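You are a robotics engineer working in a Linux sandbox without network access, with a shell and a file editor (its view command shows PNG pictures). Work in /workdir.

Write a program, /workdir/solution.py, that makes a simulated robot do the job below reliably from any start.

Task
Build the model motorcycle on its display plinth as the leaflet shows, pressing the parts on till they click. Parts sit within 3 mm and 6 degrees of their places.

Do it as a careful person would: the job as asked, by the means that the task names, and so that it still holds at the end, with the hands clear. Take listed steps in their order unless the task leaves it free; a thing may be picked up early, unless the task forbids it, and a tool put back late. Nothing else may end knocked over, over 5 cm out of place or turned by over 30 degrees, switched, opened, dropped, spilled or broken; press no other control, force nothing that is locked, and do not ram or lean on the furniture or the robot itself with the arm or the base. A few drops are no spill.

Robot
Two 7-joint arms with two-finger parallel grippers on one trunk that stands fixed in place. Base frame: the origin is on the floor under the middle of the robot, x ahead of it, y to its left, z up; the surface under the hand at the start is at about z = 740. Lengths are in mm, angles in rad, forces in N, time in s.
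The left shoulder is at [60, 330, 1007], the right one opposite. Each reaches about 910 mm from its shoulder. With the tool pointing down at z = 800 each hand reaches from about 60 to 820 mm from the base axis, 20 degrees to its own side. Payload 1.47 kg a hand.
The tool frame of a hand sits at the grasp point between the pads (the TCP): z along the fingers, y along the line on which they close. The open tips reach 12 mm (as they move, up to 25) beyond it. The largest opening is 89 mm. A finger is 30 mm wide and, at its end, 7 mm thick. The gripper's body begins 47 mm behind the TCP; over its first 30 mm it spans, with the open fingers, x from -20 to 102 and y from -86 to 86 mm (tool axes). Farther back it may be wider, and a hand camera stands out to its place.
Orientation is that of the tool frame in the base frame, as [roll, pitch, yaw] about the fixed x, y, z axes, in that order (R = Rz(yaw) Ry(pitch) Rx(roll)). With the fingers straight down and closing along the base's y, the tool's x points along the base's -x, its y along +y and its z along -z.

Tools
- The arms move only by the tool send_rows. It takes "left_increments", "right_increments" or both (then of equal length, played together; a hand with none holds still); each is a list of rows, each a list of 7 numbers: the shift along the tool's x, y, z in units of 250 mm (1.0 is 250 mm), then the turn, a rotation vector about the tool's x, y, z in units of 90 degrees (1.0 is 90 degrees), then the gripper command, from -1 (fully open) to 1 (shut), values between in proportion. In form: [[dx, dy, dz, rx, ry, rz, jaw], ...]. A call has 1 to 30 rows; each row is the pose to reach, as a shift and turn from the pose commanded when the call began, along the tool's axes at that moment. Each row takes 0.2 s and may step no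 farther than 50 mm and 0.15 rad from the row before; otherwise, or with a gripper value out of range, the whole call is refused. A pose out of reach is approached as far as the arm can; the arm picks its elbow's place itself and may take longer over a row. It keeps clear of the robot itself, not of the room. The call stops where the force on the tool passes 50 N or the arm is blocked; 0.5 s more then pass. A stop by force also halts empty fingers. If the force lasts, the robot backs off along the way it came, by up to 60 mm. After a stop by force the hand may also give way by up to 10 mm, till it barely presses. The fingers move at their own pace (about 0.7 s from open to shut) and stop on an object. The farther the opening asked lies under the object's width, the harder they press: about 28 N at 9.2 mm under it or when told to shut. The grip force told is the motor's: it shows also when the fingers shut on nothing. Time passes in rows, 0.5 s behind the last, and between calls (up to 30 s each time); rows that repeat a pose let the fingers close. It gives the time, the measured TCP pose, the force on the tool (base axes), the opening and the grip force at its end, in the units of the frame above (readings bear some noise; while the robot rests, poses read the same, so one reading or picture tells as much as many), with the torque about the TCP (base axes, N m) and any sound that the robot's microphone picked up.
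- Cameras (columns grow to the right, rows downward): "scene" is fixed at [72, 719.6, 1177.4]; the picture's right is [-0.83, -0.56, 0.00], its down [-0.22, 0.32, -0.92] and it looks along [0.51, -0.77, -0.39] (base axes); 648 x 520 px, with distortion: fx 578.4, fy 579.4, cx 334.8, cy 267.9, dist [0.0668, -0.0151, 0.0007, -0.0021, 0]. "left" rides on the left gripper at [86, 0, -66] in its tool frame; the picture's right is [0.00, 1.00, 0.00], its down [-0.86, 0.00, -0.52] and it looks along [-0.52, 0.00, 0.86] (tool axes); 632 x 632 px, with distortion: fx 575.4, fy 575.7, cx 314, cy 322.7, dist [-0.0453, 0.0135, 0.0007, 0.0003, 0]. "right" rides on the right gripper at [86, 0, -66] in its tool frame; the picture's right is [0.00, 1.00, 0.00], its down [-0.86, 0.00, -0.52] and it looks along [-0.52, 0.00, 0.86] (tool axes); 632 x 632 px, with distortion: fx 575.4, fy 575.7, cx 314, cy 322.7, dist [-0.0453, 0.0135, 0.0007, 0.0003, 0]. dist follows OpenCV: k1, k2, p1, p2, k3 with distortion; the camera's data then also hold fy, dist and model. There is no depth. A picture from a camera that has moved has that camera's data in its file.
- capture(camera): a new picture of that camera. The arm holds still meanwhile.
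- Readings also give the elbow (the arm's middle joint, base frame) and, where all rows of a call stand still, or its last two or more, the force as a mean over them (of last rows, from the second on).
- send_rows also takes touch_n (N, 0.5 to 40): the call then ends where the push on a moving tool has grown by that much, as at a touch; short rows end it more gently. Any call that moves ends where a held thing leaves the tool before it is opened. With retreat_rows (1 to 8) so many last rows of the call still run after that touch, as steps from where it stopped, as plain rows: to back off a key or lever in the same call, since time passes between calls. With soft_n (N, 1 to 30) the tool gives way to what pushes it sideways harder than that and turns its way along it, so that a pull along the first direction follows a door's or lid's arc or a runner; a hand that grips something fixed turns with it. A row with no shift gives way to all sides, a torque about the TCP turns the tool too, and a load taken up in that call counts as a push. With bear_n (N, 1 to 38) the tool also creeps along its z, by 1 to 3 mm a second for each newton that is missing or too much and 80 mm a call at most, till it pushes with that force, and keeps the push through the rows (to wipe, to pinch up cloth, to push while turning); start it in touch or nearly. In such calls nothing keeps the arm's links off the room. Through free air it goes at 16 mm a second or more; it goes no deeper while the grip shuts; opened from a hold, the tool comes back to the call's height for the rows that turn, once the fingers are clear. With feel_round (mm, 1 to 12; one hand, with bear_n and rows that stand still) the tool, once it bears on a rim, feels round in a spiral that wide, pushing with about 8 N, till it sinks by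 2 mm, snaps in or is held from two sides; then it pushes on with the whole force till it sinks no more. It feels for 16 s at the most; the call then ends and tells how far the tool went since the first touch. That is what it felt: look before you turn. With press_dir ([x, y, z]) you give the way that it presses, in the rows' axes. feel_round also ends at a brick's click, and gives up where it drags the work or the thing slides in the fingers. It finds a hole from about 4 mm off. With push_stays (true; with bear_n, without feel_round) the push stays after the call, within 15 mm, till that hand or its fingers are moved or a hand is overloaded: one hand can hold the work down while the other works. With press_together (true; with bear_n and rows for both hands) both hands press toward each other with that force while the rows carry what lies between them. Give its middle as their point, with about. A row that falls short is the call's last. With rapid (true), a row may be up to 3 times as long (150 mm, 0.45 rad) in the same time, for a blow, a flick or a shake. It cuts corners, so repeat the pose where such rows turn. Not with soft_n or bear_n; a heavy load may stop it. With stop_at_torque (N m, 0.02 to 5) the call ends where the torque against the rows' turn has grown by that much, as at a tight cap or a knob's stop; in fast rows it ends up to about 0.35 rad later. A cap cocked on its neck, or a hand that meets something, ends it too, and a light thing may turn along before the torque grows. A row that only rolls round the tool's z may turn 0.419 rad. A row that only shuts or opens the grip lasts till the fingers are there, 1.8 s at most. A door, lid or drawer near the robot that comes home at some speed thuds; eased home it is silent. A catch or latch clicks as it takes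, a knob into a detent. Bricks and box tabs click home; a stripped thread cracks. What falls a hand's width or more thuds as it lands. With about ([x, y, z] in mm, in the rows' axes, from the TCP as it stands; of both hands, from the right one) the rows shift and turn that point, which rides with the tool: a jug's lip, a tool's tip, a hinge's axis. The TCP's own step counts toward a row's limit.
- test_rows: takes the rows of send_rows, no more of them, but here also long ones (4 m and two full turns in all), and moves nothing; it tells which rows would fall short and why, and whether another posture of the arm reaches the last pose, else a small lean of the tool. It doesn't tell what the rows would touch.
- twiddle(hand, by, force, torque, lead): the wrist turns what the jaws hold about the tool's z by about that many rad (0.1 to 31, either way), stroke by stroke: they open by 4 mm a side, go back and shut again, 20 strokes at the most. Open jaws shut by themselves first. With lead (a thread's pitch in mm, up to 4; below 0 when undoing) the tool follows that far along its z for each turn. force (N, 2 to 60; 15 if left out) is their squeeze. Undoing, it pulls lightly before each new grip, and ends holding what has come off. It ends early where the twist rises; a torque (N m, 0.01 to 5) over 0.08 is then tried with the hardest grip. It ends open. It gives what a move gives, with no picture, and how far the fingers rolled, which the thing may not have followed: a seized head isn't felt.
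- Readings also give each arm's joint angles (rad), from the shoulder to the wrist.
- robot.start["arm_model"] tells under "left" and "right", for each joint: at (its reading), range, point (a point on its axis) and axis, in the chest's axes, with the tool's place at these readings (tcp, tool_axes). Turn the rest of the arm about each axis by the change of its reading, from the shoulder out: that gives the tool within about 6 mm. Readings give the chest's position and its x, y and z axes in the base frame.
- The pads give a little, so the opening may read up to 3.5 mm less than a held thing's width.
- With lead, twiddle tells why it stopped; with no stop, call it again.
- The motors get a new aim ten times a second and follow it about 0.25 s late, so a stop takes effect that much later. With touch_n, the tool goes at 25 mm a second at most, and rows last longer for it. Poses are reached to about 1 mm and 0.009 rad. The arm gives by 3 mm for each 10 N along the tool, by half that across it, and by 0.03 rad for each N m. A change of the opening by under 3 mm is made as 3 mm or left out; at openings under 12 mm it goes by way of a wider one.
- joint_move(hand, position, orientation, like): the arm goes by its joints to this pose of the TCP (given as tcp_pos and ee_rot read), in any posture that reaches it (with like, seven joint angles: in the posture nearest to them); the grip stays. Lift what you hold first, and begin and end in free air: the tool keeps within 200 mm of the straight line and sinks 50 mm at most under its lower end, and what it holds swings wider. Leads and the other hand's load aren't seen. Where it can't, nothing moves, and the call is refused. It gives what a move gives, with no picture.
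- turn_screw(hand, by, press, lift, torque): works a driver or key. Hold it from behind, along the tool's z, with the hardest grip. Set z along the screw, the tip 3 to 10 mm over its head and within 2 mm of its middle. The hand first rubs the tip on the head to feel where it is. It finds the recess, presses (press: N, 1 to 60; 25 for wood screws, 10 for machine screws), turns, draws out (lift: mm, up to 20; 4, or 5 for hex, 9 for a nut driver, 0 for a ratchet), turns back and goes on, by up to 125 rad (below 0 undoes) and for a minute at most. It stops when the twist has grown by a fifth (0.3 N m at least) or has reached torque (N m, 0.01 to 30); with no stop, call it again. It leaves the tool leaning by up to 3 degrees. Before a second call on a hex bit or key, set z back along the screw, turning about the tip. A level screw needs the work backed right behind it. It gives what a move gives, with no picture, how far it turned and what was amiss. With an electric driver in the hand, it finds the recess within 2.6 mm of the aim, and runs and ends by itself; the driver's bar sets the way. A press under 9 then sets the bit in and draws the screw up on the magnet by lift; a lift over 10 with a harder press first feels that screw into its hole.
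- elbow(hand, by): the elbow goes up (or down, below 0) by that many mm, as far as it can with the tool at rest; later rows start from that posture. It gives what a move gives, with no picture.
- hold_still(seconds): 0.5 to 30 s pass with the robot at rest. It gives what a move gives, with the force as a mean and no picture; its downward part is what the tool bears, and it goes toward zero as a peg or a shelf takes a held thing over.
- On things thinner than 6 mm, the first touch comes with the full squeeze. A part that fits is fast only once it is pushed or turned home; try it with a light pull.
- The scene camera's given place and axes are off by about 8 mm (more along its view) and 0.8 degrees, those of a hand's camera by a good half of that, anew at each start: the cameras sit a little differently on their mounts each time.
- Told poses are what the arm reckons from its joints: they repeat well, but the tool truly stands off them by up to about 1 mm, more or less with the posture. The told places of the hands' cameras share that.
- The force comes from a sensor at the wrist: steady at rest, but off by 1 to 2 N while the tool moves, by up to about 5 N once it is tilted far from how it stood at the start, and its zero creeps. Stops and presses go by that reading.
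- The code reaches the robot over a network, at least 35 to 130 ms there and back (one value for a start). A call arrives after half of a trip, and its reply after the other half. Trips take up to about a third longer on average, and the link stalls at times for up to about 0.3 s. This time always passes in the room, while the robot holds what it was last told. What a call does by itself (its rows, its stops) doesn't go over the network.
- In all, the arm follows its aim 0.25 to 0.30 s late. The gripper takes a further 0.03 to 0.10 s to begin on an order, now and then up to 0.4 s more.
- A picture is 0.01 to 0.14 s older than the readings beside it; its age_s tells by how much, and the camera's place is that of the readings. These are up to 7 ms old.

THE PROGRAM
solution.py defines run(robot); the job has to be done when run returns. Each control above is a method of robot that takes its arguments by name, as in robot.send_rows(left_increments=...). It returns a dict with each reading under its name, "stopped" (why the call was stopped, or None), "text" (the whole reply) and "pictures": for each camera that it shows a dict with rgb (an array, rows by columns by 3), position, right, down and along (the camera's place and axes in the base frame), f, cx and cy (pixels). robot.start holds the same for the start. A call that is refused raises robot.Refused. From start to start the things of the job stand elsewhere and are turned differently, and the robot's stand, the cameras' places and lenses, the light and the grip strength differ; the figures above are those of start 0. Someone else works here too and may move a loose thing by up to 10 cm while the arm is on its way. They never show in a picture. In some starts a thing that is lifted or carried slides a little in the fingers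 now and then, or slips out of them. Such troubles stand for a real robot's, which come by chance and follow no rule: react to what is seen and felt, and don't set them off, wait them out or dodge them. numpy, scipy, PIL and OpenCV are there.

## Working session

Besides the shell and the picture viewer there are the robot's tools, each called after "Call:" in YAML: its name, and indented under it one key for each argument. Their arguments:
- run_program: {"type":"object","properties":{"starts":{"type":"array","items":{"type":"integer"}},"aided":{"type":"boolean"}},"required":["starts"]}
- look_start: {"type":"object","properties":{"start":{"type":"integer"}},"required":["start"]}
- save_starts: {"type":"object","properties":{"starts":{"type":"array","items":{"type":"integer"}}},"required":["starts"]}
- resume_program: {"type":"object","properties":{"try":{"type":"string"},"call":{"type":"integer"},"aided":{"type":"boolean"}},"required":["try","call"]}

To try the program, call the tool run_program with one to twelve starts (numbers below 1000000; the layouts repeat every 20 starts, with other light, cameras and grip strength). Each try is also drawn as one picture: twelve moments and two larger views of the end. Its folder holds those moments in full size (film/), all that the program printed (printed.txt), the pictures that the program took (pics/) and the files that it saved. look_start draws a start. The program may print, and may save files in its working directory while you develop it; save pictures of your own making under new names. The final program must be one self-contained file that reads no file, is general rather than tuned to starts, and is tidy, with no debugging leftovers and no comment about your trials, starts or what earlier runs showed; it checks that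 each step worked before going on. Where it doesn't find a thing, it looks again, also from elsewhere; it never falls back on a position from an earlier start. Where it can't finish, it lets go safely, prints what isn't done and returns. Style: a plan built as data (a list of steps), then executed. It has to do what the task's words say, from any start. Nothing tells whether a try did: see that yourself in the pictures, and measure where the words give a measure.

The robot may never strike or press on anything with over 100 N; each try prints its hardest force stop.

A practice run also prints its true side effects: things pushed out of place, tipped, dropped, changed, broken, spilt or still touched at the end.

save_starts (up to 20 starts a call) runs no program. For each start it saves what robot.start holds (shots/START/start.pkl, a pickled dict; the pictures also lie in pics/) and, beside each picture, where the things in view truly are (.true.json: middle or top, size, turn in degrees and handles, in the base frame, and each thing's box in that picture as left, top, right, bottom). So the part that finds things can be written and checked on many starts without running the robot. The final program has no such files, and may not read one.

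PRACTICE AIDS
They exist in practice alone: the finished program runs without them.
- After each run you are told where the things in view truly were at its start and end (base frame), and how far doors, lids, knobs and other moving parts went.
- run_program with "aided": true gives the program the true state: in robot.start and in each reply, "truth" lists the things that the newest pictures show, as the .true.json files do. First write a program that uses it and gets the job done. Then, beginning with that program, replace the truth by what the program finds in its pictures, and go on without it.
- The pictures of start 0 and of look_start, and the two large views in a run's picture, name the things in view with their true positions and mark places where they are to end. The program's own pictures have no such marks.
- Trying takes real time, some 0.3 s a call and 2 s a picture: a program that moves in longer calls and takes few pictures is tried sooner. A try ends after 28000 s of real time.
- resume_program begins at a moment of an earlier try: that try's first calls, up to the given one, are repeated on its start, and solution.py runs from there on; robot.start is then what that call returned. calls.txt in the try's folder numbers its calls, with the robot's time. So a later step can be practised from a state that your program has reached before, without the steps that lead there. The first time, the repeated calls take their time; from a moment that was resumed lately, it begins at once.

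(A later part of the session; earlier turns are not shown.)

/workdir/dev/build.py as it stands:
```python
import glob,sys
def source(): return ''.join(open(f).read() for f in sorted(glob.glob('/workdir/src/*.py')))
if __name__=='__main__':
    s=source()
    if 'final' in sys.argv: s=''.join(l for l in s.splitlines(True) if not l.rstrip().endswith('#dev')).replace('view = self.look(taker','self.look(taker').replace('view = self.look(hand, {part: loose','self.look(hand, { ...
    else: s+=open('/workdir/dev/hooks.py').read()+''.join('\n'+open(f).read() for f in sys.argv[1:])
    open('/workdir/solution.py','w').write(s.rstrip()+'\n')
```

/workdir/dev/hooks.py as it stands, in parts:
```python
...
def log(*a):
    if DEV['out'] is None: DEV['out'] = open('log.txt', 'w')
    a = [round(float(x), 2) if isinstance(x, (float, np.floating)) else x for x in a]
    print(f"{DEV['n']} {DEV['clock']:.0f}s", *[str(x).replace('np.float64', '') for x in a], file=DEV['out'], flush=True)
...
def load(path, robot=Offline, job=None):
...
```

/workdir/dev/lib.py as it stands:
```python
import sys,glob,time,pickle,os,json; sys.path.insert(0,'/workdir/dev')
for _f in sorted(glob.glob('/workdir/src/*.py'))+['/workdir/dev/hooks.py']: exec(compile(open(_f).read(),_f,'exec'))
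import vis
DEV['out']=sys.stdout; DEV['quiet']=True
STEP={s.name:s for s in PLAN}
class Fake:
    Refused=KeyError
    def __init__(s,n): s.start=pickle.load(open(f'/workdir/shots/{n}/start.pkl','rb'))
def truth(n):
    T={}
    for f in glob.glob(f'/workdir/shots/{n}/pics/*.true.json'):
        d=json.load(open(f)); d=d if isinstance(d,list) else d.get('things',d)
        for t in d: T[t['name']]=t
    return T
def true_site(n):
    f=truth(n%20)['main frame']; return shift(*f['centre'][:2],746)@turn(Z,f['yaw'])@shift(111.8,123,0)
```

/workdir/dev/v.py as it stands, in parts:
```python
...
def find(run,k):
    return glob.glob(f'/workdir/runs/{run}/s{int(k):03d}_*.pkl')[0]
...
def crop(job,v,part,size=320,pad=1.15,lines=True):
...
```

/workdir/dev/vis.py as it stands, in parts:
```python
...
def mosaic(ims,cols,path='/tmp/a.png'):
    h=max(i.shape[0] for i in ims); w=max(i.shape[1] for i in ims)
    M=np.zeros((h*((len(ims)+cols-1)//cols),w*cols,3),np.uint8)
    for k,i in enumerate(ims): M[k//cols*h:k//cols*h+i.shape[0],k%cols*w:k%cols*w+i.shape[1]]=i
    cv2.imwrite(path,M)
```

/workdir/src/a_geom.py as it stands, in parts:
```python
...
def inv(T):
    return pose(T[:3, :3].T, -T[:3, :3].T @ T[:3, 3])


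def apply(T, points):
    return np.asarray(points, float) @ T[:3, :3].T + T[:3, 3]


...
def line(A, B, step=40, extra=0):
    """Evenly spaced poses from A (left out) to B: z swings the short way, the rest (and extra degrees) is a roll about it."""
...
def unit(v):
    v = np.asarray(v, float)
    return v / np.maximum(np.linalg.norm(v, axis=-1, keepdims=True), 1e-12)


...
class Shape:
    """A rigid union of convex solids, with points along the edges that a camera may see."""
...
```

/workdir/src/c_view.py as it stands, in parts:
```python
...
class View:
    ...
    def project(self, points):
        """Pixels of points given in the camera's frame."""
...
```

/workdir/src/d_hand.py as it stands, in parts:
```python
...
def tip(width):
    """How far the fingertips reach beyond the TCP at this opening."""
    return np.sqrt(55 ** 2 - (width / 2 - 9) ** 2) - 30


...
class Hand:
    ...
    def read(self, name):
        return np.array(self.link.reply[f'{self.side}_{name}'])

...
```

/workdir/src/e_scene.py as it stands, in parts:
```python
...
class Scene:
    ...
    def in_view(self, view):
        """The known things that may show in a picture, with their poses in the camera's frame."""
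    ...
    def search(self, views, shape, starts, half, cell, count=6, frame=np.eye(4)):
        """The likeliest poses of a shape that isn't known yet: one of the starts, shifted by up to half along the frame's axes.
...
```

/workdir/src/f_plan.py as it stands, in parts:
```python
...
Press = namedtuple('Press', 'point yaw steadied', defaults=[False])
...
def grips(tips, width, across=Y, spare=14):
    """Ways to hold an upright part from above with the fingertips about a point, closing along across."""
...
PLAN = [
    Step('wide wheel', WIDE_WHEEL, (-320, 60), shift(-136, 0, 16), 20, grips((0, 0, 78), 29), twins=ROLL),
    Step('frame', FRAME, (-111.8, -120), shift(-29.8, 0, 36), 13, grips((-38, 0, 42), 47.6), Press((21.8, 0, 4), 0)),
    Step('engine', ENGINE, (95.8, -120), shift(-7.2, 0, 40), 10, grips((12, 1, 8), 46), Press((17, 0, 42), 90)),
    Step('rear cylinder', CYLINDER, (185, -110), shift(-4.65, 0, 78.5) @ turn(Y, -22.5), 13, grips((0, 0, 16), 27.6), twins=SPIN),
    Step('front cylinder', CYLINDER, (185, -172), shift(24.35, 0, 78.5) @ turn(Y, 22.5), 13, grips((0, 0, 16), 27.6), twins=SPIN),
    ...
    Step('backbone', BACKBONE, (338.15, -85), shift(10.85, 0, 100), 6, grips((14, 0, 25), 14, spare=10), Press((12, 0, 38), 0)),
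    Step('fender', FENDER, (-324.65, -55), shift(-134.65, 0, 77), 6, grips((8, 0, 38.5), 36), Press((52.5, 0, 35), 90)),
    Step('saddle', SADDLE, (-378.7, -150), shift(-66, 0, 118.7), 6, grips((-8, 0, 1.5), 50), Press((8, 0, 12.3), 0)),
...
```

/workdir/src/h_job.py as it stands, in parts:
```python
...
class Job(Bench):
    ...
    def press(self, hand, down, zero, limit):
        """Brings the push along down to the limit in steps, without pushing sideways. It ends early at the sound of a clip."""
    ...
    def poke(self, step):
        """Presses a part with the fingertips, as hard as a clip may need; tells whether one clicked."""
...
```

View /tmp/a.png

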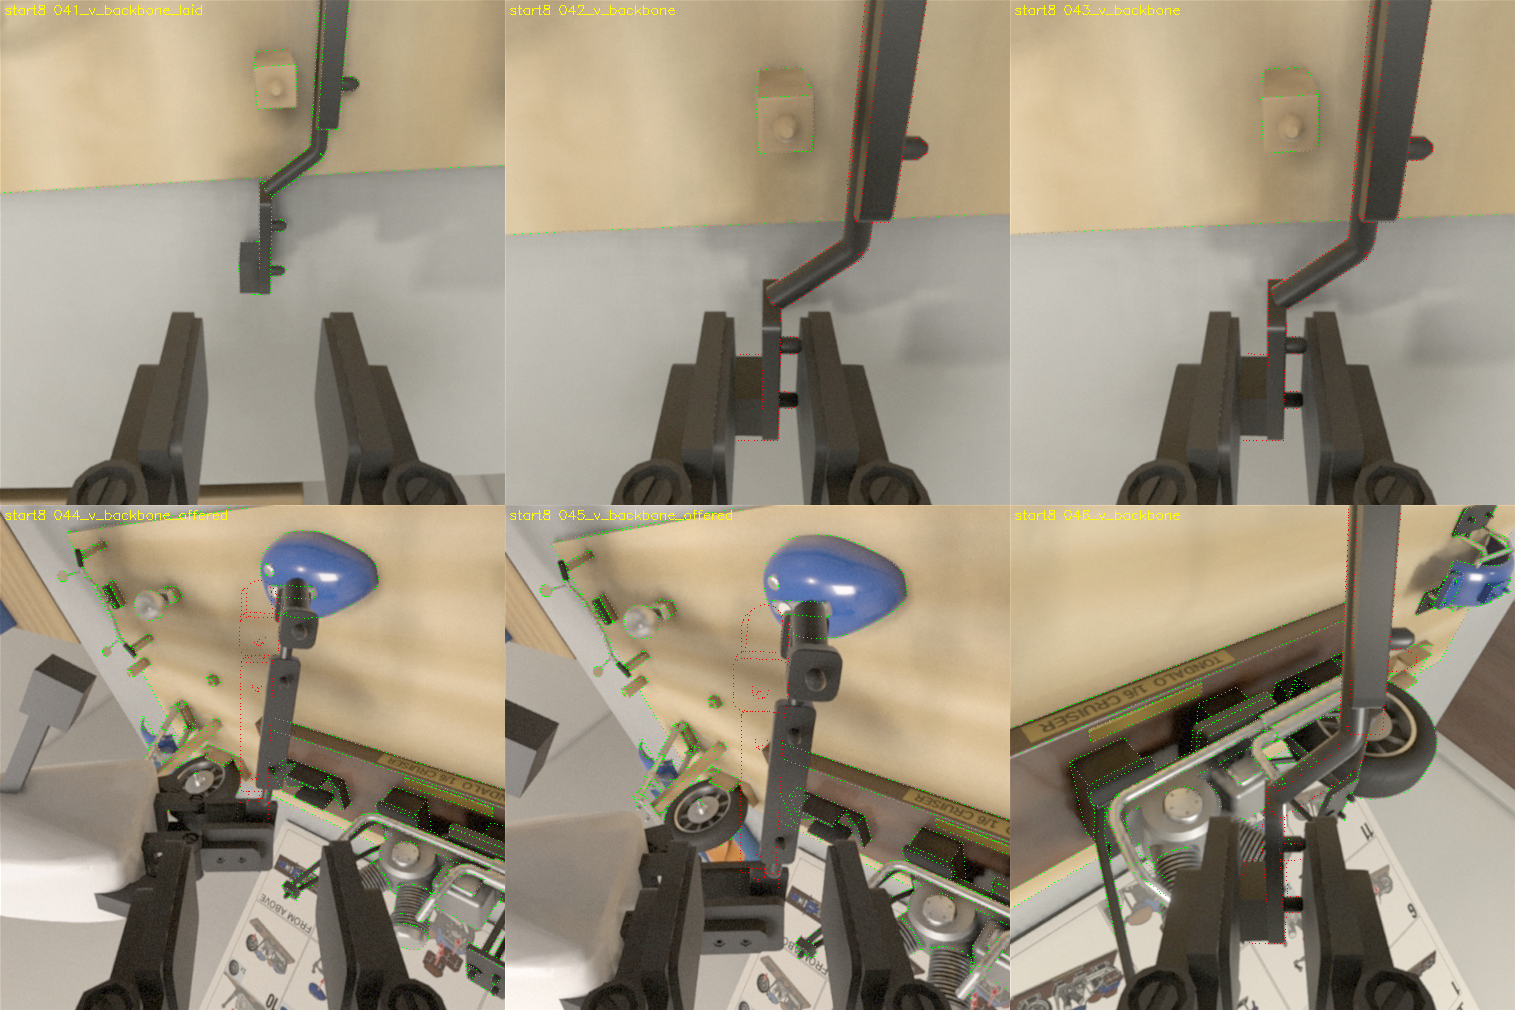

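```bash
cd /workdir && grep -av "stops so far'" runs/019_start3/log.txt | sed -n '/##### backbone 0/,/##### tank 0/p' | grep -av "recognise\|saved" | cut -c1-150
```

```text
180 201s ##### backbone 0
184 207s laid right cost 0.0 [-0.02  0.01  0.01 -0.   -0.02 -0.02] 0.88
187 212s grasped 14.1 14 28.2 [ 0.81 -0.71  0.17 -0.13  0.01 -0.1 ]
189 213s inhand [ 0.52 -0.95 -0.01 -0.87  0.12  0.07] 0.83 plinth [-0.43  0.19  0.12] 0.0
192 216s inhand [ 0.06 -0.09  0.02 -0.25 -0.08  0.05] 0.82 plinth [-0.43  0.23  0.05] 0.93
192 216s at [-1.71  2.49 34.81  0.11 -0.14 -0.13]
194 218s inhand [-0.   -0.03 -0.05 -0.1   0.08  0.01] 0.83 plinth [-0.44  0.27  0.06] 0.92
194 218s at [ 1.22  0.05 16.73  0.25 -0.04 -0.21]
195 219s height [-0.09 -0.1   7.13  0.13 -0.04  0.3 ] [0. 0. 0.]
196 221s height [-0.21  0.1   0.49 -0.16  0.19 -0.21] [-0.2   0.09  0.3 ]
196 221s height [-0.21  0.1   0.49 -0.16  0.19 -0.21] [-0.2   0.09  0.3 ]
196 221s height [-0.21  0.1   0.49 -0.16  0.19 -0.21] [-0.2   0.09  0.3 ]
196 221s height [-0.21  0.1   0.49 -0.16  0.19 -0.21] [-0.2   0.09  0.3 ]
196 221s height [-0.21  0.1   0.49 -0.16  0.19 -0.21] [-0.2   0.09  0.3 ]
196 221s    push 27.9 [-0.2   0.09  0.3 ] 0.0
197 222s    push 27.9 [ 0.45 -1.2   6.6 ] 0.2
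198 223s    push 27.9 [ 0.31 -2.63 14.49] 0.3
199 224s    push 27.9 [ 0.31 -2.74 19.89] 0.7
200 225s    push 27.9 [-0.01 -2.26 23.49] 1.1
201 226s    call send_rows {} {'heard': 'snap'}
201 226s    push 27.9 [ 0.4  -2.35 26.29] 1.6
201 226s    push 0 [ 0.4  -2.35 26.29] 0.0
202 227s    push 0 [-1.94  3.11  3.31] -0.0
205 230s after [ 0.16 -0.01 -0.58 -0.09  0.17  0.15] 0.84 plinth [-0.52  0.28 -0.04]
205 230s ##### fender 0
210 236s laid left cost 20.0 [-0.04 -0.02  0.   -0.09  0.07 -0.06] 0.77
213 240s grasped 36.1 36 27.9 [ 0.44  0.57 -0.18 -0.05 -0.01 -0.02]
215 242s inhand [-0.19  0.62 -0.01  0.1  -0.44  0.11] 0.73 plinth [-0.52  0.28 -0.04] 0.0
218 244s inhand [ 0.06  0.03 -0.13  0.04  0.03 -0.05] 0.74 plinth [-0.44  0.53  0.37] 0.67
218 244s at [-0.67  1.37 75.9  -0.28 -0.19 -0.31]
220 247s inhand [-0.02  0.02  0.03  0.01  0.02  0.04] 0.76 plinth [-0.53  0.42  0.47] 0.7
220 247s at [-0.43  0.78 17.21  0.28  0.12  0.19]
221 248s height [-0.26  0.77  7.41  0.11  0.12 -0.45] [0. 0. 0.]
222 250s height [-0.12  0.    2.35 -0.13 -0.28  0.13] [-0.07 -0.6   1.  ]
222 250s    push 9 [-0.07 -0.6   1.  ] 0.0
223 251s    push 9 [ 0.12 -0.38  5.3 ] 0.3
224 252s    push 9 [ 0.03 -0.48  7.7 ] 0.5
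224 252s height [ 0.01  0.05  1.88  0.17 -0.11  0.07] [ 0.03 -0.48  7.7 ]
224 252s height [ 0.01  0.05  1.88  0.17 -0.11  0.07] [ 0.03 -0.48  7.7 ]
224 252s height [ 0.01  0.05  1.88  0.17 -0.11  0.07] [ 0.03 -0.48  7.7 ]
224 252s height [ 0.01  0.05  1.88  0.17 -0.11  0.07] [ 0.03 -0.48  7.7 ]
224 252s    push 28.2 [ 0.03 -0.48  7.7 ] 0.0
225 253s    push 28.2 [ 0.03 -0.37 12.2 ] 0.2
226 254s    push 28.2 [-0.34 -0.78 16.2 ] 0.5
227 255s    push 28.2 [-0.63 -0.99 19.9 ] 0.8
228 256s    push 28.2 [-1.04 -0.8  22.8 ] 1.0
229 257s    push 28.2 [-1.23 -0.91 26.3 ] 1.1
229 257s    push 0 [-1.23 -0.91 26.3 ] 0.0
230 258s    push 0 [ 0.65  1.16 10.2 ] -0.7
231 259s    push 0 [1.12 1.77 4.  ] -0.8
234 262s after [-0.52 -0.56  0.58 -0.07  0.17  0.66] 0.78 plinth [-0.24  0.28  0.24]
242 275s touch [ 0.61  0.09  0.32  0.06 -0.09 -0.1 ]
242 275s    push 45 [-0.08 -0.51  0.7 ] 0.0
243 276s    push 45 [-0.19 -0.32  5.5 ] 0.3
244 277s    push 45 [ 0.1  -0.32 10.5 ] 0.8
245 278s    push 45 [ 1.21 -2.89 16.79] 0.9
246 279s    push 45 [ 0.77 -2.02 20.3 ] 0.9
247 280s    push 45 [ 0.74 -1.43 25.2 ] 0.9
248 281s    push 45 [ 0.48 -2.45 29.39] 0.9
249 282s    push 45 [ 0.15 -1.78 33.  ] 0.8
250 283s    push 45 [ 0.14 -1.79 38.1 ] 0.8
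251 284s    push 45 [ 1.16 -2.26 42.4 ] 0.8
252 285s    push 45 [ 0.04 -1.91 43.4 ] 0.8
253 286s TROUBLE the fender has not clicked
275 334s ##### fender 1
281 371s touch [ 0.11 -0.09  0.13 -0.05 -0.04 -0.16]
281 371s    push 45 [ 0.31 -0.19  0.8 ] 0.0
282 372s    push 45 [0.08 0.29 5.5 ] 0.3
283 373s    push 45 [ 1.2  -2.58 11.29] 1.2
284 374s    push 45 [ 1.2  -2.59 16.79] 1.3
285 375s    push 45 [ 0.96 -1.81 20.3 ] 1.3
286 376s    push 45 [ 0.94 -1.42 25.3 ] 1.2
287 377s    push 45 [ 0.47 -2.35 29.19] 1.3
288 378s    push 45 [ 0.03 -1.38 32.7 ] 1.2
289 379s    push 45 [ 0.22 -1.29 38.1 ] 1.2
290 380s    push 45 [ 1.11 -3.46 42.59] 1.3
291 381s    push 45 [ 0.22 -1.4  43.4 ] 1.2
292 382s TROUBLE the fender has not clicked
315 431s ##### fender 2
321 468s touch [ 0.62  0.29  0.12 -0.17 -0.09  0.24]
321 468s    push 45 [ 0.12 -0.4   1.2 ] 0.0
322 468s    push 45 [-0.01  0.18  6.1 ] 0.3
323 470s    push 45 [ 1.12 -0.68 12.  ] 1.2
324 471s    push 45 [ 1.18 -2.29 17.5 ] 1.3
325 472s    push 45 [ 0.85 -1.62 21.2 ] 1.3
326 473s    push 45 [ 1.04 -1.42 26.3 ] 1.3
327 474s    push 45 [ 0.67 -2.25 30.1 ] 1.3
328 475s    push 45 [ 1.48 -2.62 34.09] 1.3
329 476s    push 45 [ 0.2  -0.89 38.5 ] 1.2
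330 477s    push 45 [ 1.19 -3.06 43.29] 1.3
331 478s TROUBLE the fender has not clicked
353 526s ##### saddle 0
356 559s laid right cost 0.0 [-0.01  0.01  0.01  0.    0.02 -0.16] 0.92
359 564s grasped 50.2 50 27.4 [ 0.18  0.27 -0.59 -0.33 -0.44  0.1 ]
361 565s inhand [ 0.4   0.33  0.04 -0.15 -0.19  0.13] 0.87 plinth [-0.24  0.28  0.24] 0.0
364 568s inhand [ 0.01  0.03 -0.    0.    0.11  0.12] 0.85 plinth [-0.18  0.3   0.24] 0.83
364 568s at [-1.2   1.31 41.76 -0.13  0.04 -0.63]
366 570s inhand [ 0.03  0.01 -0.04 -0.    0.03  0.06] 0.84 plinth [-0.13  0.28  0.22] 0.78
366 570s at [-0.34 -0.19 16.48  0.05  0.26  0.28]
367 572s height [-0.25 -0.08  7.18  0.05  0.26  0.17] [0. 0. 0.]
368 573s height [-0.39  0.12  0.14 -0.19 -0.14  0.17] [ 0.12 -0.4   0.6 ]
368 573s height [-0.39  0.12  0.14 -0.19 -0.14  0.17] [ 0.12 -0.4   0.6 ]
368 573s height [-0.39  0.12  0.14 -0.19 -0.14  0.17] [ 0.12 -0.4   0.6 ]
368 573s height [-0.39  0.12  0.14 -0.19 -0.14  0.17] [ 0.12 -0.4   0.6 ]
368 573s height [-0.39  0.12  0.14 -0.19 -0.14  0.17] [ 0.12 -0.4   0.6 ]
368 573s    push 28.1 [ 0.12 -0.4   0.6 ] 0.0
369 574s    push 28.1 [-0.01  0.09  5.  ] 0.1
370 575s    push 28.1 [ 0.21 -2.52 11.89] 0.3
371 576s    push 28.1 [ 0.31 -2.63 15.99] 0.9
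372 577s    push 28.1 [-0.31  0.04 17.2 ] 2.8
373 578s    push 28.1 [ 0.41 -0.43 21.2 ] 3.4
374 579s    push 28.1 [ 0.07 -1.76 24.9 ] 4.3
375 580s    push 28.1 [-0.54 -1.49 25.9 ] 4.5
376 581s    push 28.1 [ 0.02 -0.67 26.8 ] 4.8
376 581s    push 0 [ 0.02 -0.67 26.8 ] 0.0
377 582s    push 0 [-1.66  3.51  7.01] -0.1
378 583s    push 0 [-1.33  2.73  3.11] -0.6
381 586s after [-0.45 -0.23  1.05  0.18  0.28  0.42] 0.8 plinth [-0.08  0.33  0.22]
387 593s touch [ 0.34 -0.85  0.71 -0.1   0.15 -0.23]
387 593s    push 45 [ 0.11 -0.4   1.  ] 0.0
388 594s    push 45 [-0.1  -0.31  5.3 ] 0.2
389 595s    push 45 [ 0.37 -2.3  10.5 ] 0.5
390 596s    push 45 [ 0.77 -2.8  17.1 ] 0.9
391 597s    push 45 [ 0.31 -1.83 20.8 ] 1.0
392 598s    push 45 [ 0.3  -1.83 24.9 ] 1.1
393 599s    push 45 [ 1.1 -2.2 28.5] 1.1
394 600s    push 45 [ 1.04 -3.52 32.8 ] 2.1
395 602s ##### tank 0
```

```bash
cd /workdir && for d in runs/018_start* runs/019_start*; do echo $d $(grep -av "stops so far'" $d/log.txt | sed -n '/##### fender/,/##### saddle/p' | grep -a "height\|snap\|after\|touch" | uniq | cut -d' ' -f3- | cut -c1-60| sed 's/call send_rows//' | sed -n '2,6p'| tr -s ' '); done; ls runs/019_start3 | grep fender; grep -a "passed its limit" runs/019_start3/log.txt
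```

```text
runs/018_start0
runs/018_start1 height [ 0.51 -0.04 0.69 0.08 0.03 -0.04] [0.85 0.64 0.8 {} {'heard': 'snap'} after [ 0.17 0.14 -0.23 0.03 0.05 -0.07] 0.83 plinth [-0.
runs/018_start11 height [ 0.64 0.82 0.93 -0.1 -0.03 -0.06] [ 0.5 -0.21 1 {} {'heard': 'snap'} after [ 0.3 1. -0.23 0.06 0.18 -0.18] 0.81 plinth [-0.
runs/018_start2
runs/018_start6 height [0.53 0.36 0.73 0.08 0.02 0.02] [0.3 0.29 0.6 ] {} {'heard': 'snap'} after [ 0.56 0.19 -0.62 0.25 0.06 -0.02] 0.78 plinth [-0.
runs/018_start8
runs/019_start0
runs/019_start19 height [-0.37 0.21 0.49 0.14 0.18 -0.13] [-0.47 -0.34 0 {} {'heard': 'snap'} after [-0.28 0.18 -0.11 -0.12 0.09 -0.12] 0.83 plinth [ 0.
runs/019_start2 height [ 0.04 0.59 0.41 0.32 0.07 -0.05] [-0.07 -0.41 0 {} {'heard': 'snap'} after [-0.39 0.33 -0.68 -0.07 0.03 -0.04] 0.78 plinth [0.0
runs/019_start3 height [-0.12 0. 2.35 -0.13 -0.28 0.13] [-0.07 -0.6 1 height [ 0.01 0.05 1.88 0.17 -0.11 0.07] [ 0.03 -0.48 7 after [-0.52 -0.56 0.58 -0.07 0.17 0.66] 0.78 plinth [-0. touch [ 0.61 0.09 0.32 0.06 -0.09 -0.1 ] touch [ 0.11 -0.09 0.13 -0.05 -0.04 -0.16]
runs/019_start7 height [ 0.22 0.34 4.11 -0.03 -0.12 0.19] [-0.83 -0.44 1 height [-0.42 -0.01 1.13 0.26 0.05 0.13] [-0.56 0.45 8 {} {'heard': 'snap'} after [-0.22 -0.06 0.29 -0.14 0.08 0.29] 0.84 plinth [-0.
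runs/019_start8
s044_v_fender_laid.pkl
s045_v_fender.pkl
s046_v_fender.pkl
s047_v_fender.pkl
s048_v_fender_after.pkl
s049_locate_fender.pkl
s050_close_fender.pkl
s051_v_found_fender.pkl
s052_locate_fender.pkl
s053_close_fender.pkl
s054_v_found_fender.pkl
s055_locate_fender.pkl
s056_close_fender.pkl
s057_v_found_fender.pkl
292 382s    call send_rows {} {'stopped': 'stopped in row 3 (right hand): the force on the tool passed its limit at 50 N (the readings are from after the stop); the commanded pose is now the measured one', 'stops so far': '1, the hardest at 50 N'}
```

```bash
cd /workdir/dev && Z=0.8 C=3 python v.py 019_start3 47 48 50 019_start19 $(ls ../runs/019_start19 | grep "fender_after" | cut -c2-4)
```

```text
(no output)
```

View /tmp/a.png

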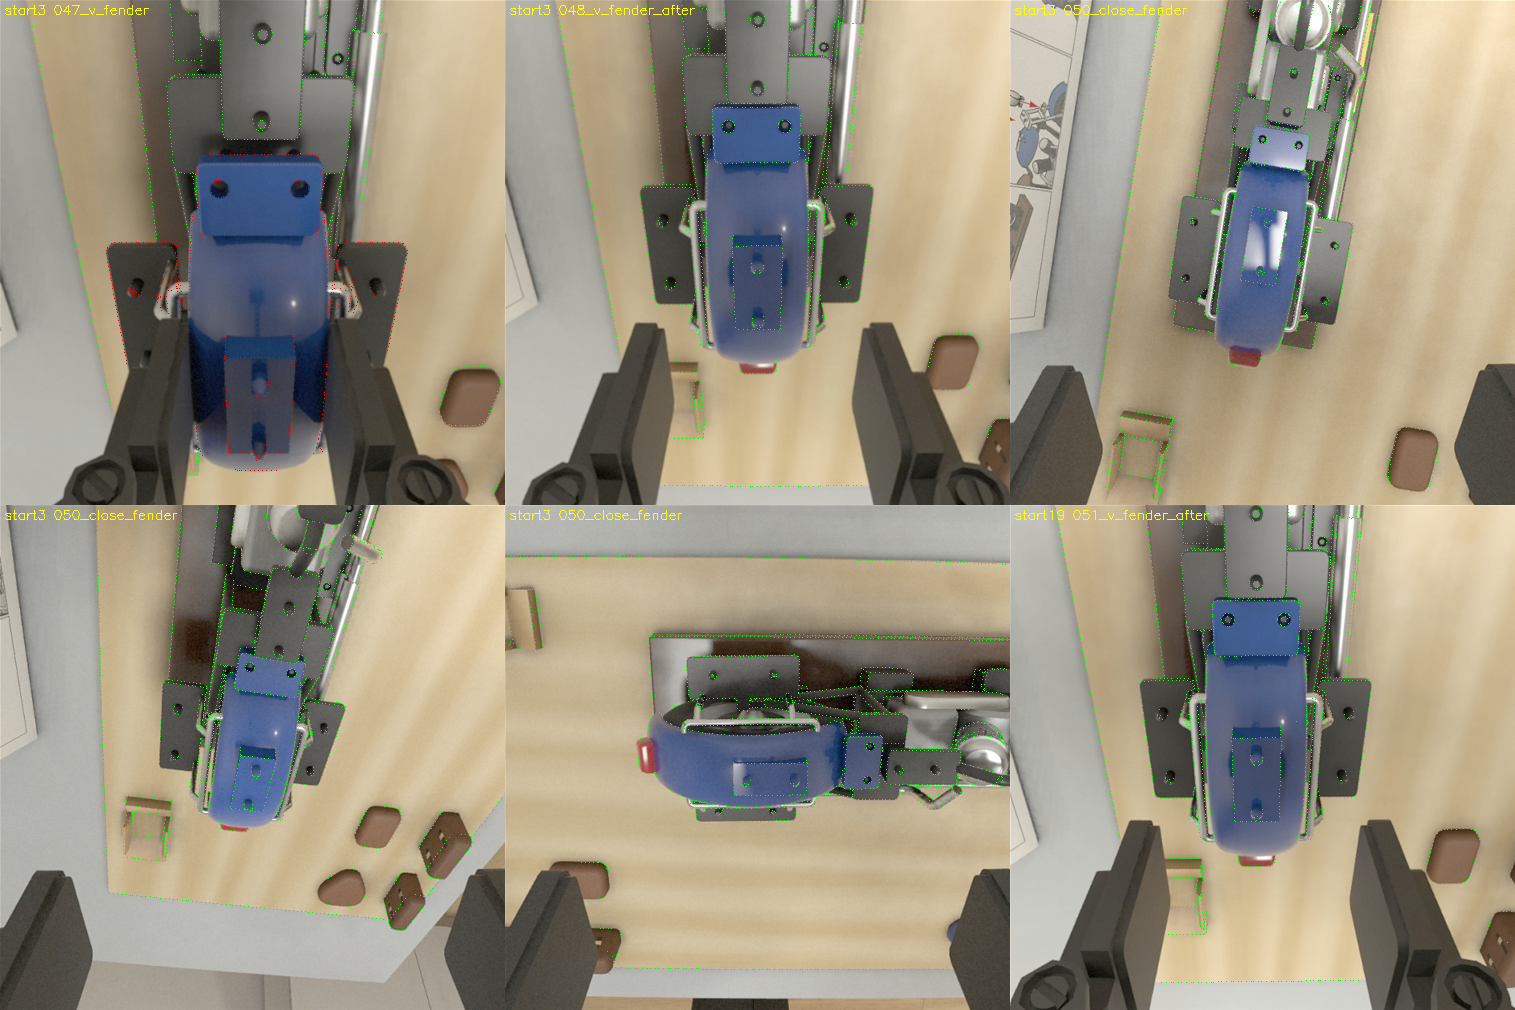

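```bash
cd /workdir/dev && cat > clips.py <<'E'
import glob,re,sys
for d in sorted(sum([glob.glob(f'/workdir/runs/{r}_start*') for r in sys.argv[1:]],[])):
    try: L=open(d+'/log.txt',errors='ignore').read().splitlines()
    except: continue
    out=[];name='';last=0;mode='h'
    for i,l in enumerate(L):
        if '#####' in l: name=l.split('##### ')[1].rsplit(' ',1)[0]
        m=re.search(r'push (\S+) \[(.*)\] (\S+)',l)
        if m: last=float(m[2].split()[2]); mode='P' if m[1]=='45' else 'h'
        if re.search(r' touch \[',l): last=0; mode='P'
        if "'snap" in l or "'pop" in l: out.append(f"{name[:5]} {mode}{last:.0f}"+('POP' if 'pop' in l else ''))
        if 'not clicked' in l: out.append(f'{name[:5]} NO{last:.0f}')
    print(d[14:].ljust(12),' | '.join(out))
E
python clips.py 01[2-9]
```

```text
018_start0   frame h19 | engin h18
018_start1   frame h22 | engin h26 | exhau h16 | backb h23 | fende h25 | saddl h11 | tank h15 | fork P19 | lamp P23 | handl P32
018_start11  frame h22 | engin h23 | exhau h16 | backb h23 | fende h15 | saddl h13 | tank h26 | fork P24
018_start2   frame h22 | engin h25 | exhau h16 | backb h20
018_start6   frame h11 | engin h20 | exhau h19 | backb h13 | fende h20 | saddl P20 | tank h20 | fork P24 | lamp P16 | handl P36
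018_start8   
019_start0   frame h22 | engin h21
019_start19  frame h21 | engin h22 | exhau h23 | backb h19 | fende h19 | saddl P23 | tank h13 | fork P18 | lamp P20 | handl P25
019_start2   frame h16 | engin h26 | exhau h19 | backb h21 | fende h20 | saddl P20 | tank h21 | fork P26 | lamp P19 | handl P15
019_start3   frame h26 | engin h20 | exhau h25 | backb h23 | fende NO43 | fende NO43 | fende NO43 | saddl P28 | tank h21 | fork P16 | lamp P21 | handl P26
019_start7   frame h14 | engin P28 | exhau h14 | backb h14 | fende h20 | saddl P23 | tank P27 | fork P14 | lamp P23 | handl P28
019_start8   frame h19 | engin h23 | exhau h21
```

```bash
cd /workdir/dev && sed -n 232,236p ../runs/019_start3/calls.txt; cat > x1.py <<'E'
def run(robot):
    job,_=load('/workdir/runs/019_start3/s048_v_fender_after.pkl',robot)
    step=next(s for s in PLAN if s.name=='fender'); job.parts['fender'].pose=step.seat
    log(job.poke(step._replace(press=Press((0,0,60),90))))
E
python build.py x1.py
```

```text
232 261.1 s send_rows
233 262.5 s send_rows
234 262.6 s capture
235 263.0 s test_rows
236 266.7 s send_rows
```

Call:
resume_program:
  try: "019_start3"
  call: 234

```text
start 3: the program ran to its end; ended at 288 s after 20 calls; force stops 0; side effects: none; picture: runs/020_start3/film.png
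truly, at the start (base frame, mm): wide wheel middle [671.0, 138.0, 799.0], turned -92.0 degrees; narrow wheel middle [643.0, -501.0, 799.0], turned -92.0 degrees; finned cylinder middle [479.0, -359.0, 765.0], turned -92.0 degrees; finned cylinder middle [417.0, -356.0, 765.0], turned -92.0 degrees; pillion pad middle [460.0, 107.0, 752.0], turned -92.0 degrees; leather pannier middle [401.0, 205.0, 764.0], turned -92.0 degrees; leather pannier middle [397.0, 110.0, 764.0], turned -92.0 degrees; main frame middle [479.0, -62.0, 796.0], turned -92.0 degrees; engine block middle [474.0, -269.0, 771.0], turned -92.0 degrees; twin exhaust middle [395.0, -78.0, 778.0], turned -92.0 degrees; frame backbone middle [498.0, -513.0, 785.0], turned -92.0 degrees; rear fender middle [556.0, 147.0, 776.0], turned -92.0 degrees; painted tank middle [389.0, -254.0, 760.0], turned -92.0 degrees; rider saddle middle [464.0, 206.0, 752.0], turned -92.0 degrees; front fork middle [569.0, -528.0, 807.0], turned -92.0 degrees; round headlamp middle [401.0, -440.0, 771.0], turned -92.0 degrees
truly, at the end (base frame, mm): wide wheel middle [602.0, -43.0, 815.0], turned -92.0 degrees; narrow wheel middle [643.0, -501.0, 799.0], turned -93.0 degrees; finned cylinder middle [597.0, -167.0, 843.0], turned -94.0 degrees; finned cylinder middle [595.0, -211.0, 843.0], turned -92.0 degrees; pillion pad middle [460.0, 107.0, 752.0], turned -93.0 degrees; leather pannier middle [401.0, 205.0, 764.0], turned -93.0 degrees; leather pannier middle [397.0, 110.0, 764.0], turned -93.0 degrees; main frame middle [595.0, -149.0, 832.0], turned -92.0 degrees; engine block middle [598.0, -171.0, 812.0], turned -92.0 degrees; twin exhaust middle [569.0, -135.0, 818.0], turned -92.0 degrees; frame backbone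 middle [596.0, -190.0, 886.0], turned -92.0 degrees; rear fender middle [602.0, -45.0, 853.0], turned -92.0 degrees; painted tank middle [389.0, -254.0, 760.0], turned -93.0 degrees; rider saddle middle [464.0, 206.0, 752.0], turned -93.0 degrees; front fork middle [569.0, -528.0, 807.0], turned -93.0 degrees; round headlamp middle [401.0, -440.0, 771.0], turned -93.0 degrees
```

```bash
cd /workdir && cat runs/020_start3/log.txt
```

```text
242 275s touch [ 0.72  0.16  0.79 -0.05 -0.15 -0.05]
242 275s    push 45 [ 0.  -0.1  0.5] 0.0
243 276s    push 45 [-0.05  0.99  4.9 ] 0.2
244 277s    push 45 [-0.08 -0.63 11.5 ] 0.4
245 278s    push 45 [ 0.11 -0.64 16.1 ] 0.7
246 279s    push 45 [-0.46 -1.47 19.5 ] 1.5
247 280s    push 45 [-0.94  0.41 21.5 ] 1.6
248 281s    push 45 [ 0.58 -2.44 26.89] 1.7
249 282s    push 45 [ 0.34 -1.56 30.4 ] 1.7
250 283s    push 45 [ 0.09 -0.58 33.7 ] 1.8
251 284s    push 45 [-0.17 -1.4  37.2 ] 1.8
252 285s    push 45 [ 0.23 -1.7  42.2 ] 1.6
253 286s    push 45 [ 0.6  -0.88 43.3 ] 1.6
254 288s    call send_rows {} {'heard': 'snap'}
254 288s False
```

```bash
cd /workdir/dev && sed -i 's/Press((0,0,60),90)/Press((7.65,0,54),90)/' x1.py && python build.py x1.py && python - <<'E'
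from lib import *
for s in PLAN:
    sh=Shape(s.solids); v=[ConvexHull(c).volume for c in sh.corners]
    print(s.name, 'com',np.average([c.mean(0) for c in sh.corners],0,v),'mid',sh.middle,'grip',apply(s.grips[0].tool,(0,0,tip(s.grips[0].width))),s.press and s.press.point)
E
```

```text
wide wheel com [-0.  -0.  53.2] mid [ 0.   0.  53.2] grip [ 0.  0. 78.] None
frame com [ 5.69 -3.32 20.23] mid [ 0. -3. 50.] grip [-38.   0.  42.] (21.8, 0, 4)
engine com [ 0.95  0.78 17.62] mid [-0.8   1.   25.24] grip [12.  1.  8.] (17, 0, 42)
rear cylinder com [ 0.    0.   20.24] mid [ 0.   0.  19.5] grip [ 0.  0. 16.] None
front cylinder com [ 0.    0.   20.24] mid [ 0.   0.  19.5] grip [ 0.  0. 16.] None
exhaust com [-12.26   1.53  15.56] mid [-1.27  7.47 32.12] grip [ 8.1 -2.  29. ] (-16, -8, 25.7)
backbone com [ 5.44  0.   33.02] mid [-0.17  0.   39.5 ] grip [14.  0. 25.] (12, 0, 38)
fender com [-6.03  0.   29.82] mid [ 0.57  0.   29.14] grip [ 8.   0.  38.5] (52.5, 0, 35)
saddle com [-2.1  -0.    7.32] mid [-0.3   0.    6.15] grip [-8.   0.   1.5] (8, 0, 12.3)
tank com [ 5.76 -0.   15.38] mid [ 0.   0.  13.5] grip [8.  0.  1.5] (2, 0, 27)
narrow wheel com [-0.   0.  53.2] mid [ 0.   0.  53.2] grip [ 0.  0. 78.] None
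fork com [-5.63 -0.   68.88] mid [-0.05  0.   61.65] grip [-40.   0.  95.] (-55, 0, 113)
lamp com [ 0.81  0.   25.96] mid [ 0.35  0.   24.93] grip [ 6.  0. 18.] (6, 0, 41.8)
handlebar com [-7.1  -0.   23.04] mid [-12.     0.    32.25] grip [0.3 0.  9.5] (0, 0, 23.8)
right pannier com [-0.   -0.   20.06] mid [ 0.  0. 19.] grip [ 0. -5. 12.] None
left pannier com [-0.   -0.   20.06] mid [ 0.  0. 19.] grip [ 0.  5. 12.] None
pillion pad com [ 0.   -0.    5.71] mid [0. 0. 6.] grip [0.  0.  1.5] None
```

Call:
resume_program:
  try: "019_start3"
  call: 234

```text
start 3: the program ran to its end; ended at 284 s after 16 calls; force stops 0; side effects: none; picture: runs/021_start3/film.png
truly, at the start (base frame, mm): wide wheel middle [671.0, 138.0, 799.0], turned -92.0 degrees; narrow wheel middle [643.0, -501.0, 799.0], turned -92.0 degrees; finned cylinder middle [479.0, -359.0, 765.0], turned -92.0 degrees; finned cylinder middle [417.0, -356.0, 765.0], turned -92.0 degrees; pillion pad middle [460.0, 107.0, 752.0], turned -92.0 degrees; leather pannier middle [401.0, 205.0, 764.0], turned -92.0 degrees; leather pannier middle [397.0, 110.0, 764.0], turned -92.0 degrees; main frame middle [479.0, -62.0, 796.0], turned -92.0 degrees; engine block middle [474.0, -269.0, 771.0], turned -92.0 degrees; twin exhaust middle [395.0, -78.0, 778.0], turned -92.0 degrees; frame backbone middle [498.0, -513.0, 785.0], turned -92.0 degrees; rear fender middle [556.0, 147.0, 776.0], turned -92.0 degrees; painted tank middle [389.0, -254.0, 760.0], turned -92.0 degrees; rider saddle middle [464.0, 206.0, 752.0], turned -92.0 degrees; front fork middle [569.0, -528.0, 807.0], turned -92.0 degrees; round headlamp middle [401.0, -440.0, 771.0], turned -92.0 degrees
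truly, at the end (base frame, mm): wide wheel middle [602.0, -43.0, 815.0], turned -92.0 degrees; narrow wheel middle [643.0, -501.0, 799.0], turned -93.0 degrees; finned cylinder middle [597.0, -167.0, 843.0], turned -94.0 degrees; finned cylinder middle [595.0, -211.0, 843.0], turned -93.0 degrees; pillion pad middle [460.0, 107.0, 752.0], turned -93.0 degrees; leather pannier middle [401.0, 205.0, 764.0], turned -93.0 degrees; leather pannier middle [397.0, 110.0, 764.0], turned -93.0 degrees; main frame middle [595.0, -149.0, 832.0], turned -92.0 degrees; engine block middle [598.0, -171.0, 812.0], turned -92.0 degrees; twin exhaust middle [569.0, -135.0, 818.0], turned -92.0 degrees; frame backbone middle [596.0, -190.0, 886.0], turned -92.0 degrees; rear fender middle [602.0, -45.0, 853.0], turned -92.0 degrees; painted tank middle [389.0, -254.0, 760.0], turned -93.0 degrees; rider saddle middle [464.0, 206.0, 752.0], turned -93.0 degrees; front fork middle [569.0, -528.0, 807.0], turned -92.0 degrees; round headlamp middle [401.0, -440.0, 771.0], turned -93.0 degrees
```

```bash
cd /workdir && cat runs/021_start3/log.txt
```

```text
242 275s touch [ 0.2  -0.67  0.1  -0.4  -0.15 -0.1 ]
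242 275s    push 45 [-0.29 -0.32  1.1 ] 0.0
243 276s    push 45 [-0.51  0.07  5.2 ] 0.2
244 277s    push 45 [-0.24 -1.74 11.8 ] 0.3
245 278s    push 45 [ 0.99 -2.5  16.89] 0.4
246 279s    push 45 [ 0.33 -1.24 20.3 ] 0.4
247 280s    push 45 [ 0.42 -0.84 23.1 ] 0.9
248 281s    push 45 [ 0.34 -1.55 26.9 ] 1.2
249 282s    call send_rows {} {'heard': 'snap'}
249 282s    push 45 [ 1.13 -1.43 31.1 ] 1.5
250 284s True
```

```bash
cd /workdir/dev && sed -i 's/Press((7.65,0,54),90)/Press((22.2,0,60),90)/' x1.py && python build.py x1.py
```

```text
(no output)
```

Call:
resume_program:
  try: "019_start3"
  call: 234

```text
start 3: the program ran to its end; ended at 285 s after 16 calls; force stops 0; side effects: none; picture: runs/022_start3/film.png
truly, at the start (base frame, mm): wide wheel middle [671.0, 138.0, 799.0], turned -92.0 degrees; narrow wheel middle [643.0, -501.0, 799.0], turned -92.0 degrees; finned cylinder middle [479.0, -359.0, 765.0], turned -92.0 degrees; finned cylinder middle [417.0, -356.0, 765.0], turned -92.0 degrees; pillion pad middle [460.0, 107.0, 752.0], turned -92.0 degrees; leather pannier middle [401.0, 205.0, 764.0], turned -92.0 degrees; leather pannier middle [397.0, 110.0, 764.0], turned -92.0 degrees; main frame middle [479.0, -62.0, 796.0], turned -92.0 degrees; engine block middle [474.0, -269.0, 771.0], turned -92.0 degrees; twin exhaust middle [395.0, -78.0, 778.0], turned -92.0 degrees; frame backbone middle [498.0, -513.0, 785.0], turned -92.0 degrees; rear fender middle [556.0, 147.0, 776.0], turned -92.0 degrees; painted tank middle [389.0, -254.0, 760.0], turned -92.0 degrees; rider saddle middle [464.0, 206.0, 752.0], turned -92.0 degrees; front fork middle [569.0, -528.0, 807.0], turned -92.0 degrees; round headlamp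 middle [401.0, -440.0, 771.0], turned -92.0 degrees
truly, at the end (base frame, mm): wide wheel middle [602.0, -43.0, 815.0], turned -92.0 degrees; narrow wheel middle [643.0, -501.0, 799.0], turned -93.0 degrees; finned cylinder middle [597.0, -167.0, 843.0], turned -94.0 degrees; finned cylinder middle [595.0, -211.0, 843.0], turned -92.0 degrees; pillion pad middle [460.0, 107.0, 752.0], turned -93.0 degrees; leather pannier middle [401.0, 205.0, 764.0], turned -93.0 degrees; leather pannier middle [397.0, 110.0, 764.0], turned -93.0 degrees; main frame middle [595.0, -149.0, 832.0], turned -92.0 degrees; engine block middle [598.0, -171.0, 812.0], turned -92.0 degrees; twin exhaust middle [569.0, -135.0, 818.0], turned -92.0 degrees; frame backbone middle [596.0, -190.0, 886.0], turned -92.0 degrees; rear fender middle [602.0, -45.0, 853.0], turned -92.0 degrees; painted tank middle [389.0, -254.0, 760.0], turned -93.0 degrees; rider saddle middle [464.0, 206.0, 752.0], turned -93.0 degrees; front fork middle [569.0, -528.0, 807.0], turned -93.0 degrees; round headlamp middle [401.0, -440.0, 771.0], turned -93.0 degrees
```

```bash
cd /workdir && cat runs/022_start3/log.txt
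```

```text
242 276s touch [ 0.36 -0.41  0.8  -0.28 -0.15 -0.16]
242 276s    push 45 [-0.  -0.   0.7] 0.0
243 277s    push 45 [-0.12  0.28  4.9 ] 0.2
244 278s    push 45 [ 0.36 -1.61 11.6 ] 0.3
245 279s    push 45 [ 0.03 -0.94 16.3 ] 0.5
246 280s    push 45 [ 0.95 -1.51 20.1 ] 0.4
247 281s    push 45 [ 0.78 -2.43 23.89] 0.5
248 282s    push 45 [ 0.75 -1.74 27.  ] 0.5
249 283s    call send_rows {} {'heard': 'snap'}
249 283s    push 45 [ 0.5  -0.65 30.6 ] 1.7
250 284s True
```

```bash
cd /workdir/dev && sed -i 's/Press((52.5, 0, 35), 90)/Press((8, 0, 54), 90)/' ../src/f_plan.py; ls ../runs/019_start0 | grep "cylinder" | tr '\n' ' ' | sed 's/rear_cylinder//g; s/.pkl//g'; cat > t.py <<'E'
from v import *
job=None; ims=[]
for f in sorted(glob.glob('/workdir/runs/019_start0/s*_v_*cylinder*.pkl'))[:18]:
    job,vs=load(f,job=job); im=crop(job,vs[0],job.parts['rear cylinder'],255,1.3)
    if im is not None: cv2.putText(im,os.path.basename(f)[1:4]+f[-11:-4],(4,14),0,0.45,(0,255,255),1); ims.append(im)
vis.mosaic(ims,6)
E
python t.py
```

```text
s002_locate_ s003_locate_ s004_close_ s005_locate_ s006_locate_ s007_locate_ s008_locate_ s009_close_ s010_v_found_ s029_v__laid s030_v_ s031_v_ s032_v__offered s033_v__offered s034_v_ s035_v__offered s036_v__offered s037_v_ s038_v__offered s039_v__offered s040_v_ s041_v__offered s042_v__offered s043_v_ s044_locate_ s045_locate_ s046_locate_ s047_close_ s048_locate_ s049_locate_ s050_close_ s051_locate_ s052_locate_ s053_locate_ s054_locate_ s055_locate_ s056_close_ s057_locate_ s058_locate_ s059_close_ s060_v_found_ 
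```

View /tmp/a.png

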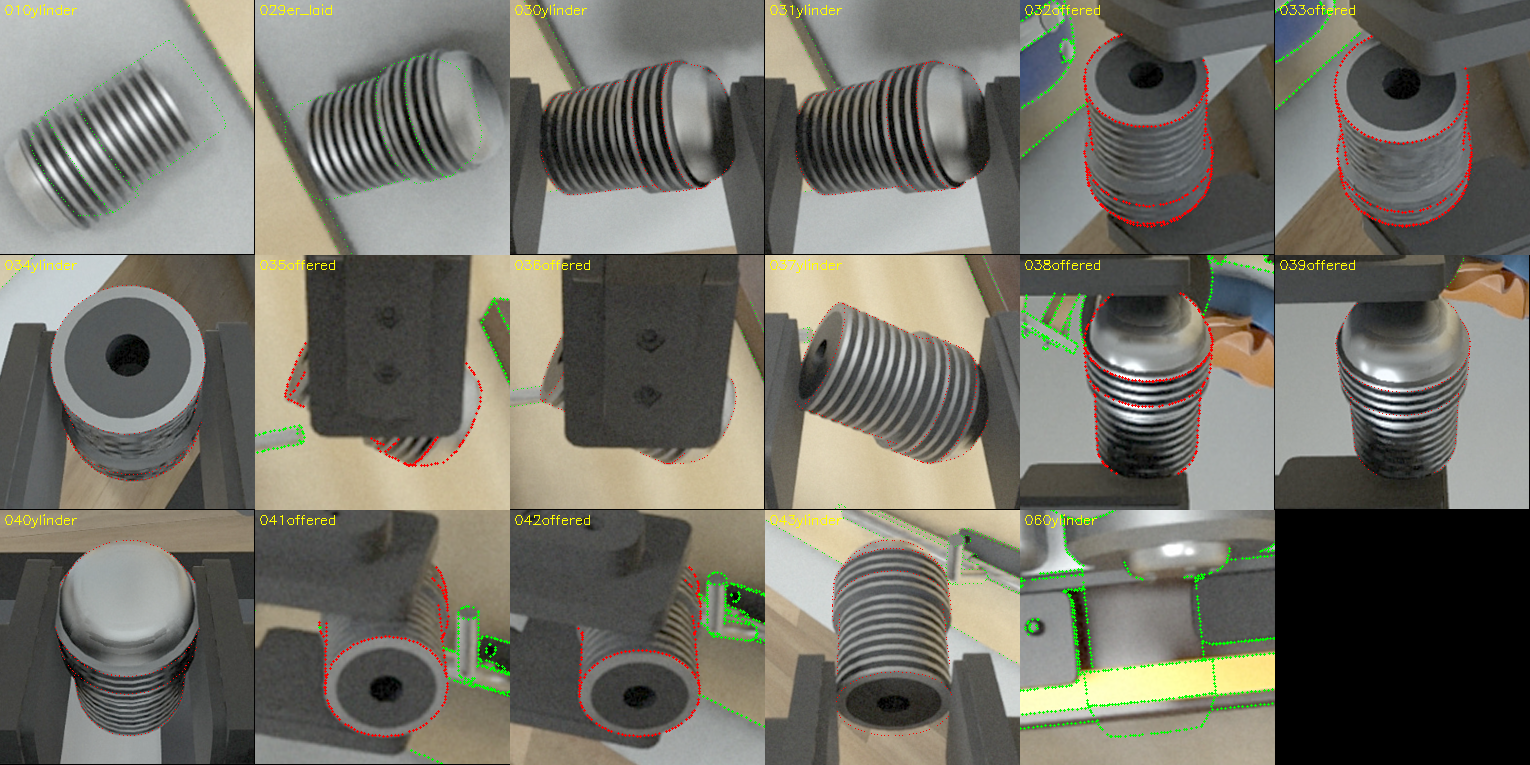

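```bash
cd /workdir/dev && cat >> v.py <<'E'
def rect(job,v,part,o,u,w,ur,wr,k=10,g=0.6,tick=5):
    """rectified picture of the plane through o with axes u (right), w (up) in the part's frame"""
    T=job.scene.in_view(v)[part]; a=np.arange(ur[0],ur[1],1/k); b=np.arange(wr[1],wr[0],-1/k)
    P=np.asarray(o,float)+a[None,:,None]*np.asarray(u,float)+b[:,None,None]*np.asarray(w,float)
    im=cv2.remap(((v.rgb[...,::-1]/255.)**g*255).astype(np.uint8),v.project(apply(T,P)).astype(np.float32),None,cv2.INTER_CUBIC)
    for x in range(int(np.ceil(ur[0]/tick))*tick,int(ur[1]),tick):
        c=int((x-ur[0])*k); cv2.line(im,(c,0),(c,8),(0,0,255)); cv2.putText(im,str(x),(c-8,20),0,0.35,(0,0,255))
        for y in range(int(np.ceil(wr[0]/tick))*tick,int(wr[1]),tick): cv2.circle(im,(c,int((wr[1]-y)*k)),1,(0,0,255),-1)
    for y in range(int(np.ceil(wr[0]/tick))*tick,int(wr[1]),tick):
        c=int((wr[1]-y)*k); cv2.putText(im,str(y),(1,c+4),0,0.35,(0,0,255))
    return im
def row(ims):
    h=max(i.shape[0] for i in ims); return np.hstack([np.pad(i,((0,h-i.shape[0]),(0,4),(0,0))) for i in ims])
def sheet(*rows):
    rows=[row(r) for r in rows]; w=max(r.shape[1] for r in rows); cv2.imwrite('/tmp/a.png',np.vstack([np.pad(r,((0,4),(0,w-r.shape[1]),(0,0))) for r in rows]))
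J=[None]
def get(run,k,name,i=0):
    J[0],vs=load(find(run,k),job=J[0]); return J[0],vs[i],J[0].parts[name]
E
cat > t.py <<'E'
from v import *
job,v,p=get('019_start0',31,'rear cylinder'); e=inv(job.scene.in_view(v)[p])[:3,3]; print(e); n=unit(e*[1,1,0]); u=np.cross(Z,n)
a=rect(job,v,p,(0,0,0),u,Z,(-17,17),(-3,43),11); b=rect(job,v,p,12*n,u,Z,(-7,7),(-3,43),11)
job,v,p=get('019_start0',34,'rear cylinder'); c=rect(job,v,p,(0,0,0),X,Y,(-15,15),(-15,15),10)
job,v,p=get('019_start19',91,'right pannier'); print(inv(job.scene.in_view(v)[p])[:3,3]); d=rect(job,v,p,(0,9.7,0),X,Z,(-32,32),(-4,42),9)
job,v,p=get('019_start19',89,'right pannier'); print(inv(job.scene.in_view(v)[p])[:3,3]); e=rect(job,v,p,(0,9.7,0),X,Z,(-32,32),(-4,42),8)
ims=[]
for k in (95,96,98):
    job,v,p=get('019_start19',k,'right pannier'); ims.append(crop(job,v,p,340))
sheet([a,b,c,d],[e]+ims)
E
python t.py
```

```text
[107.09  33.92  76.41]
[ -0.47  83.64 100.52]
[ -1.29  81.06 163.55]
```

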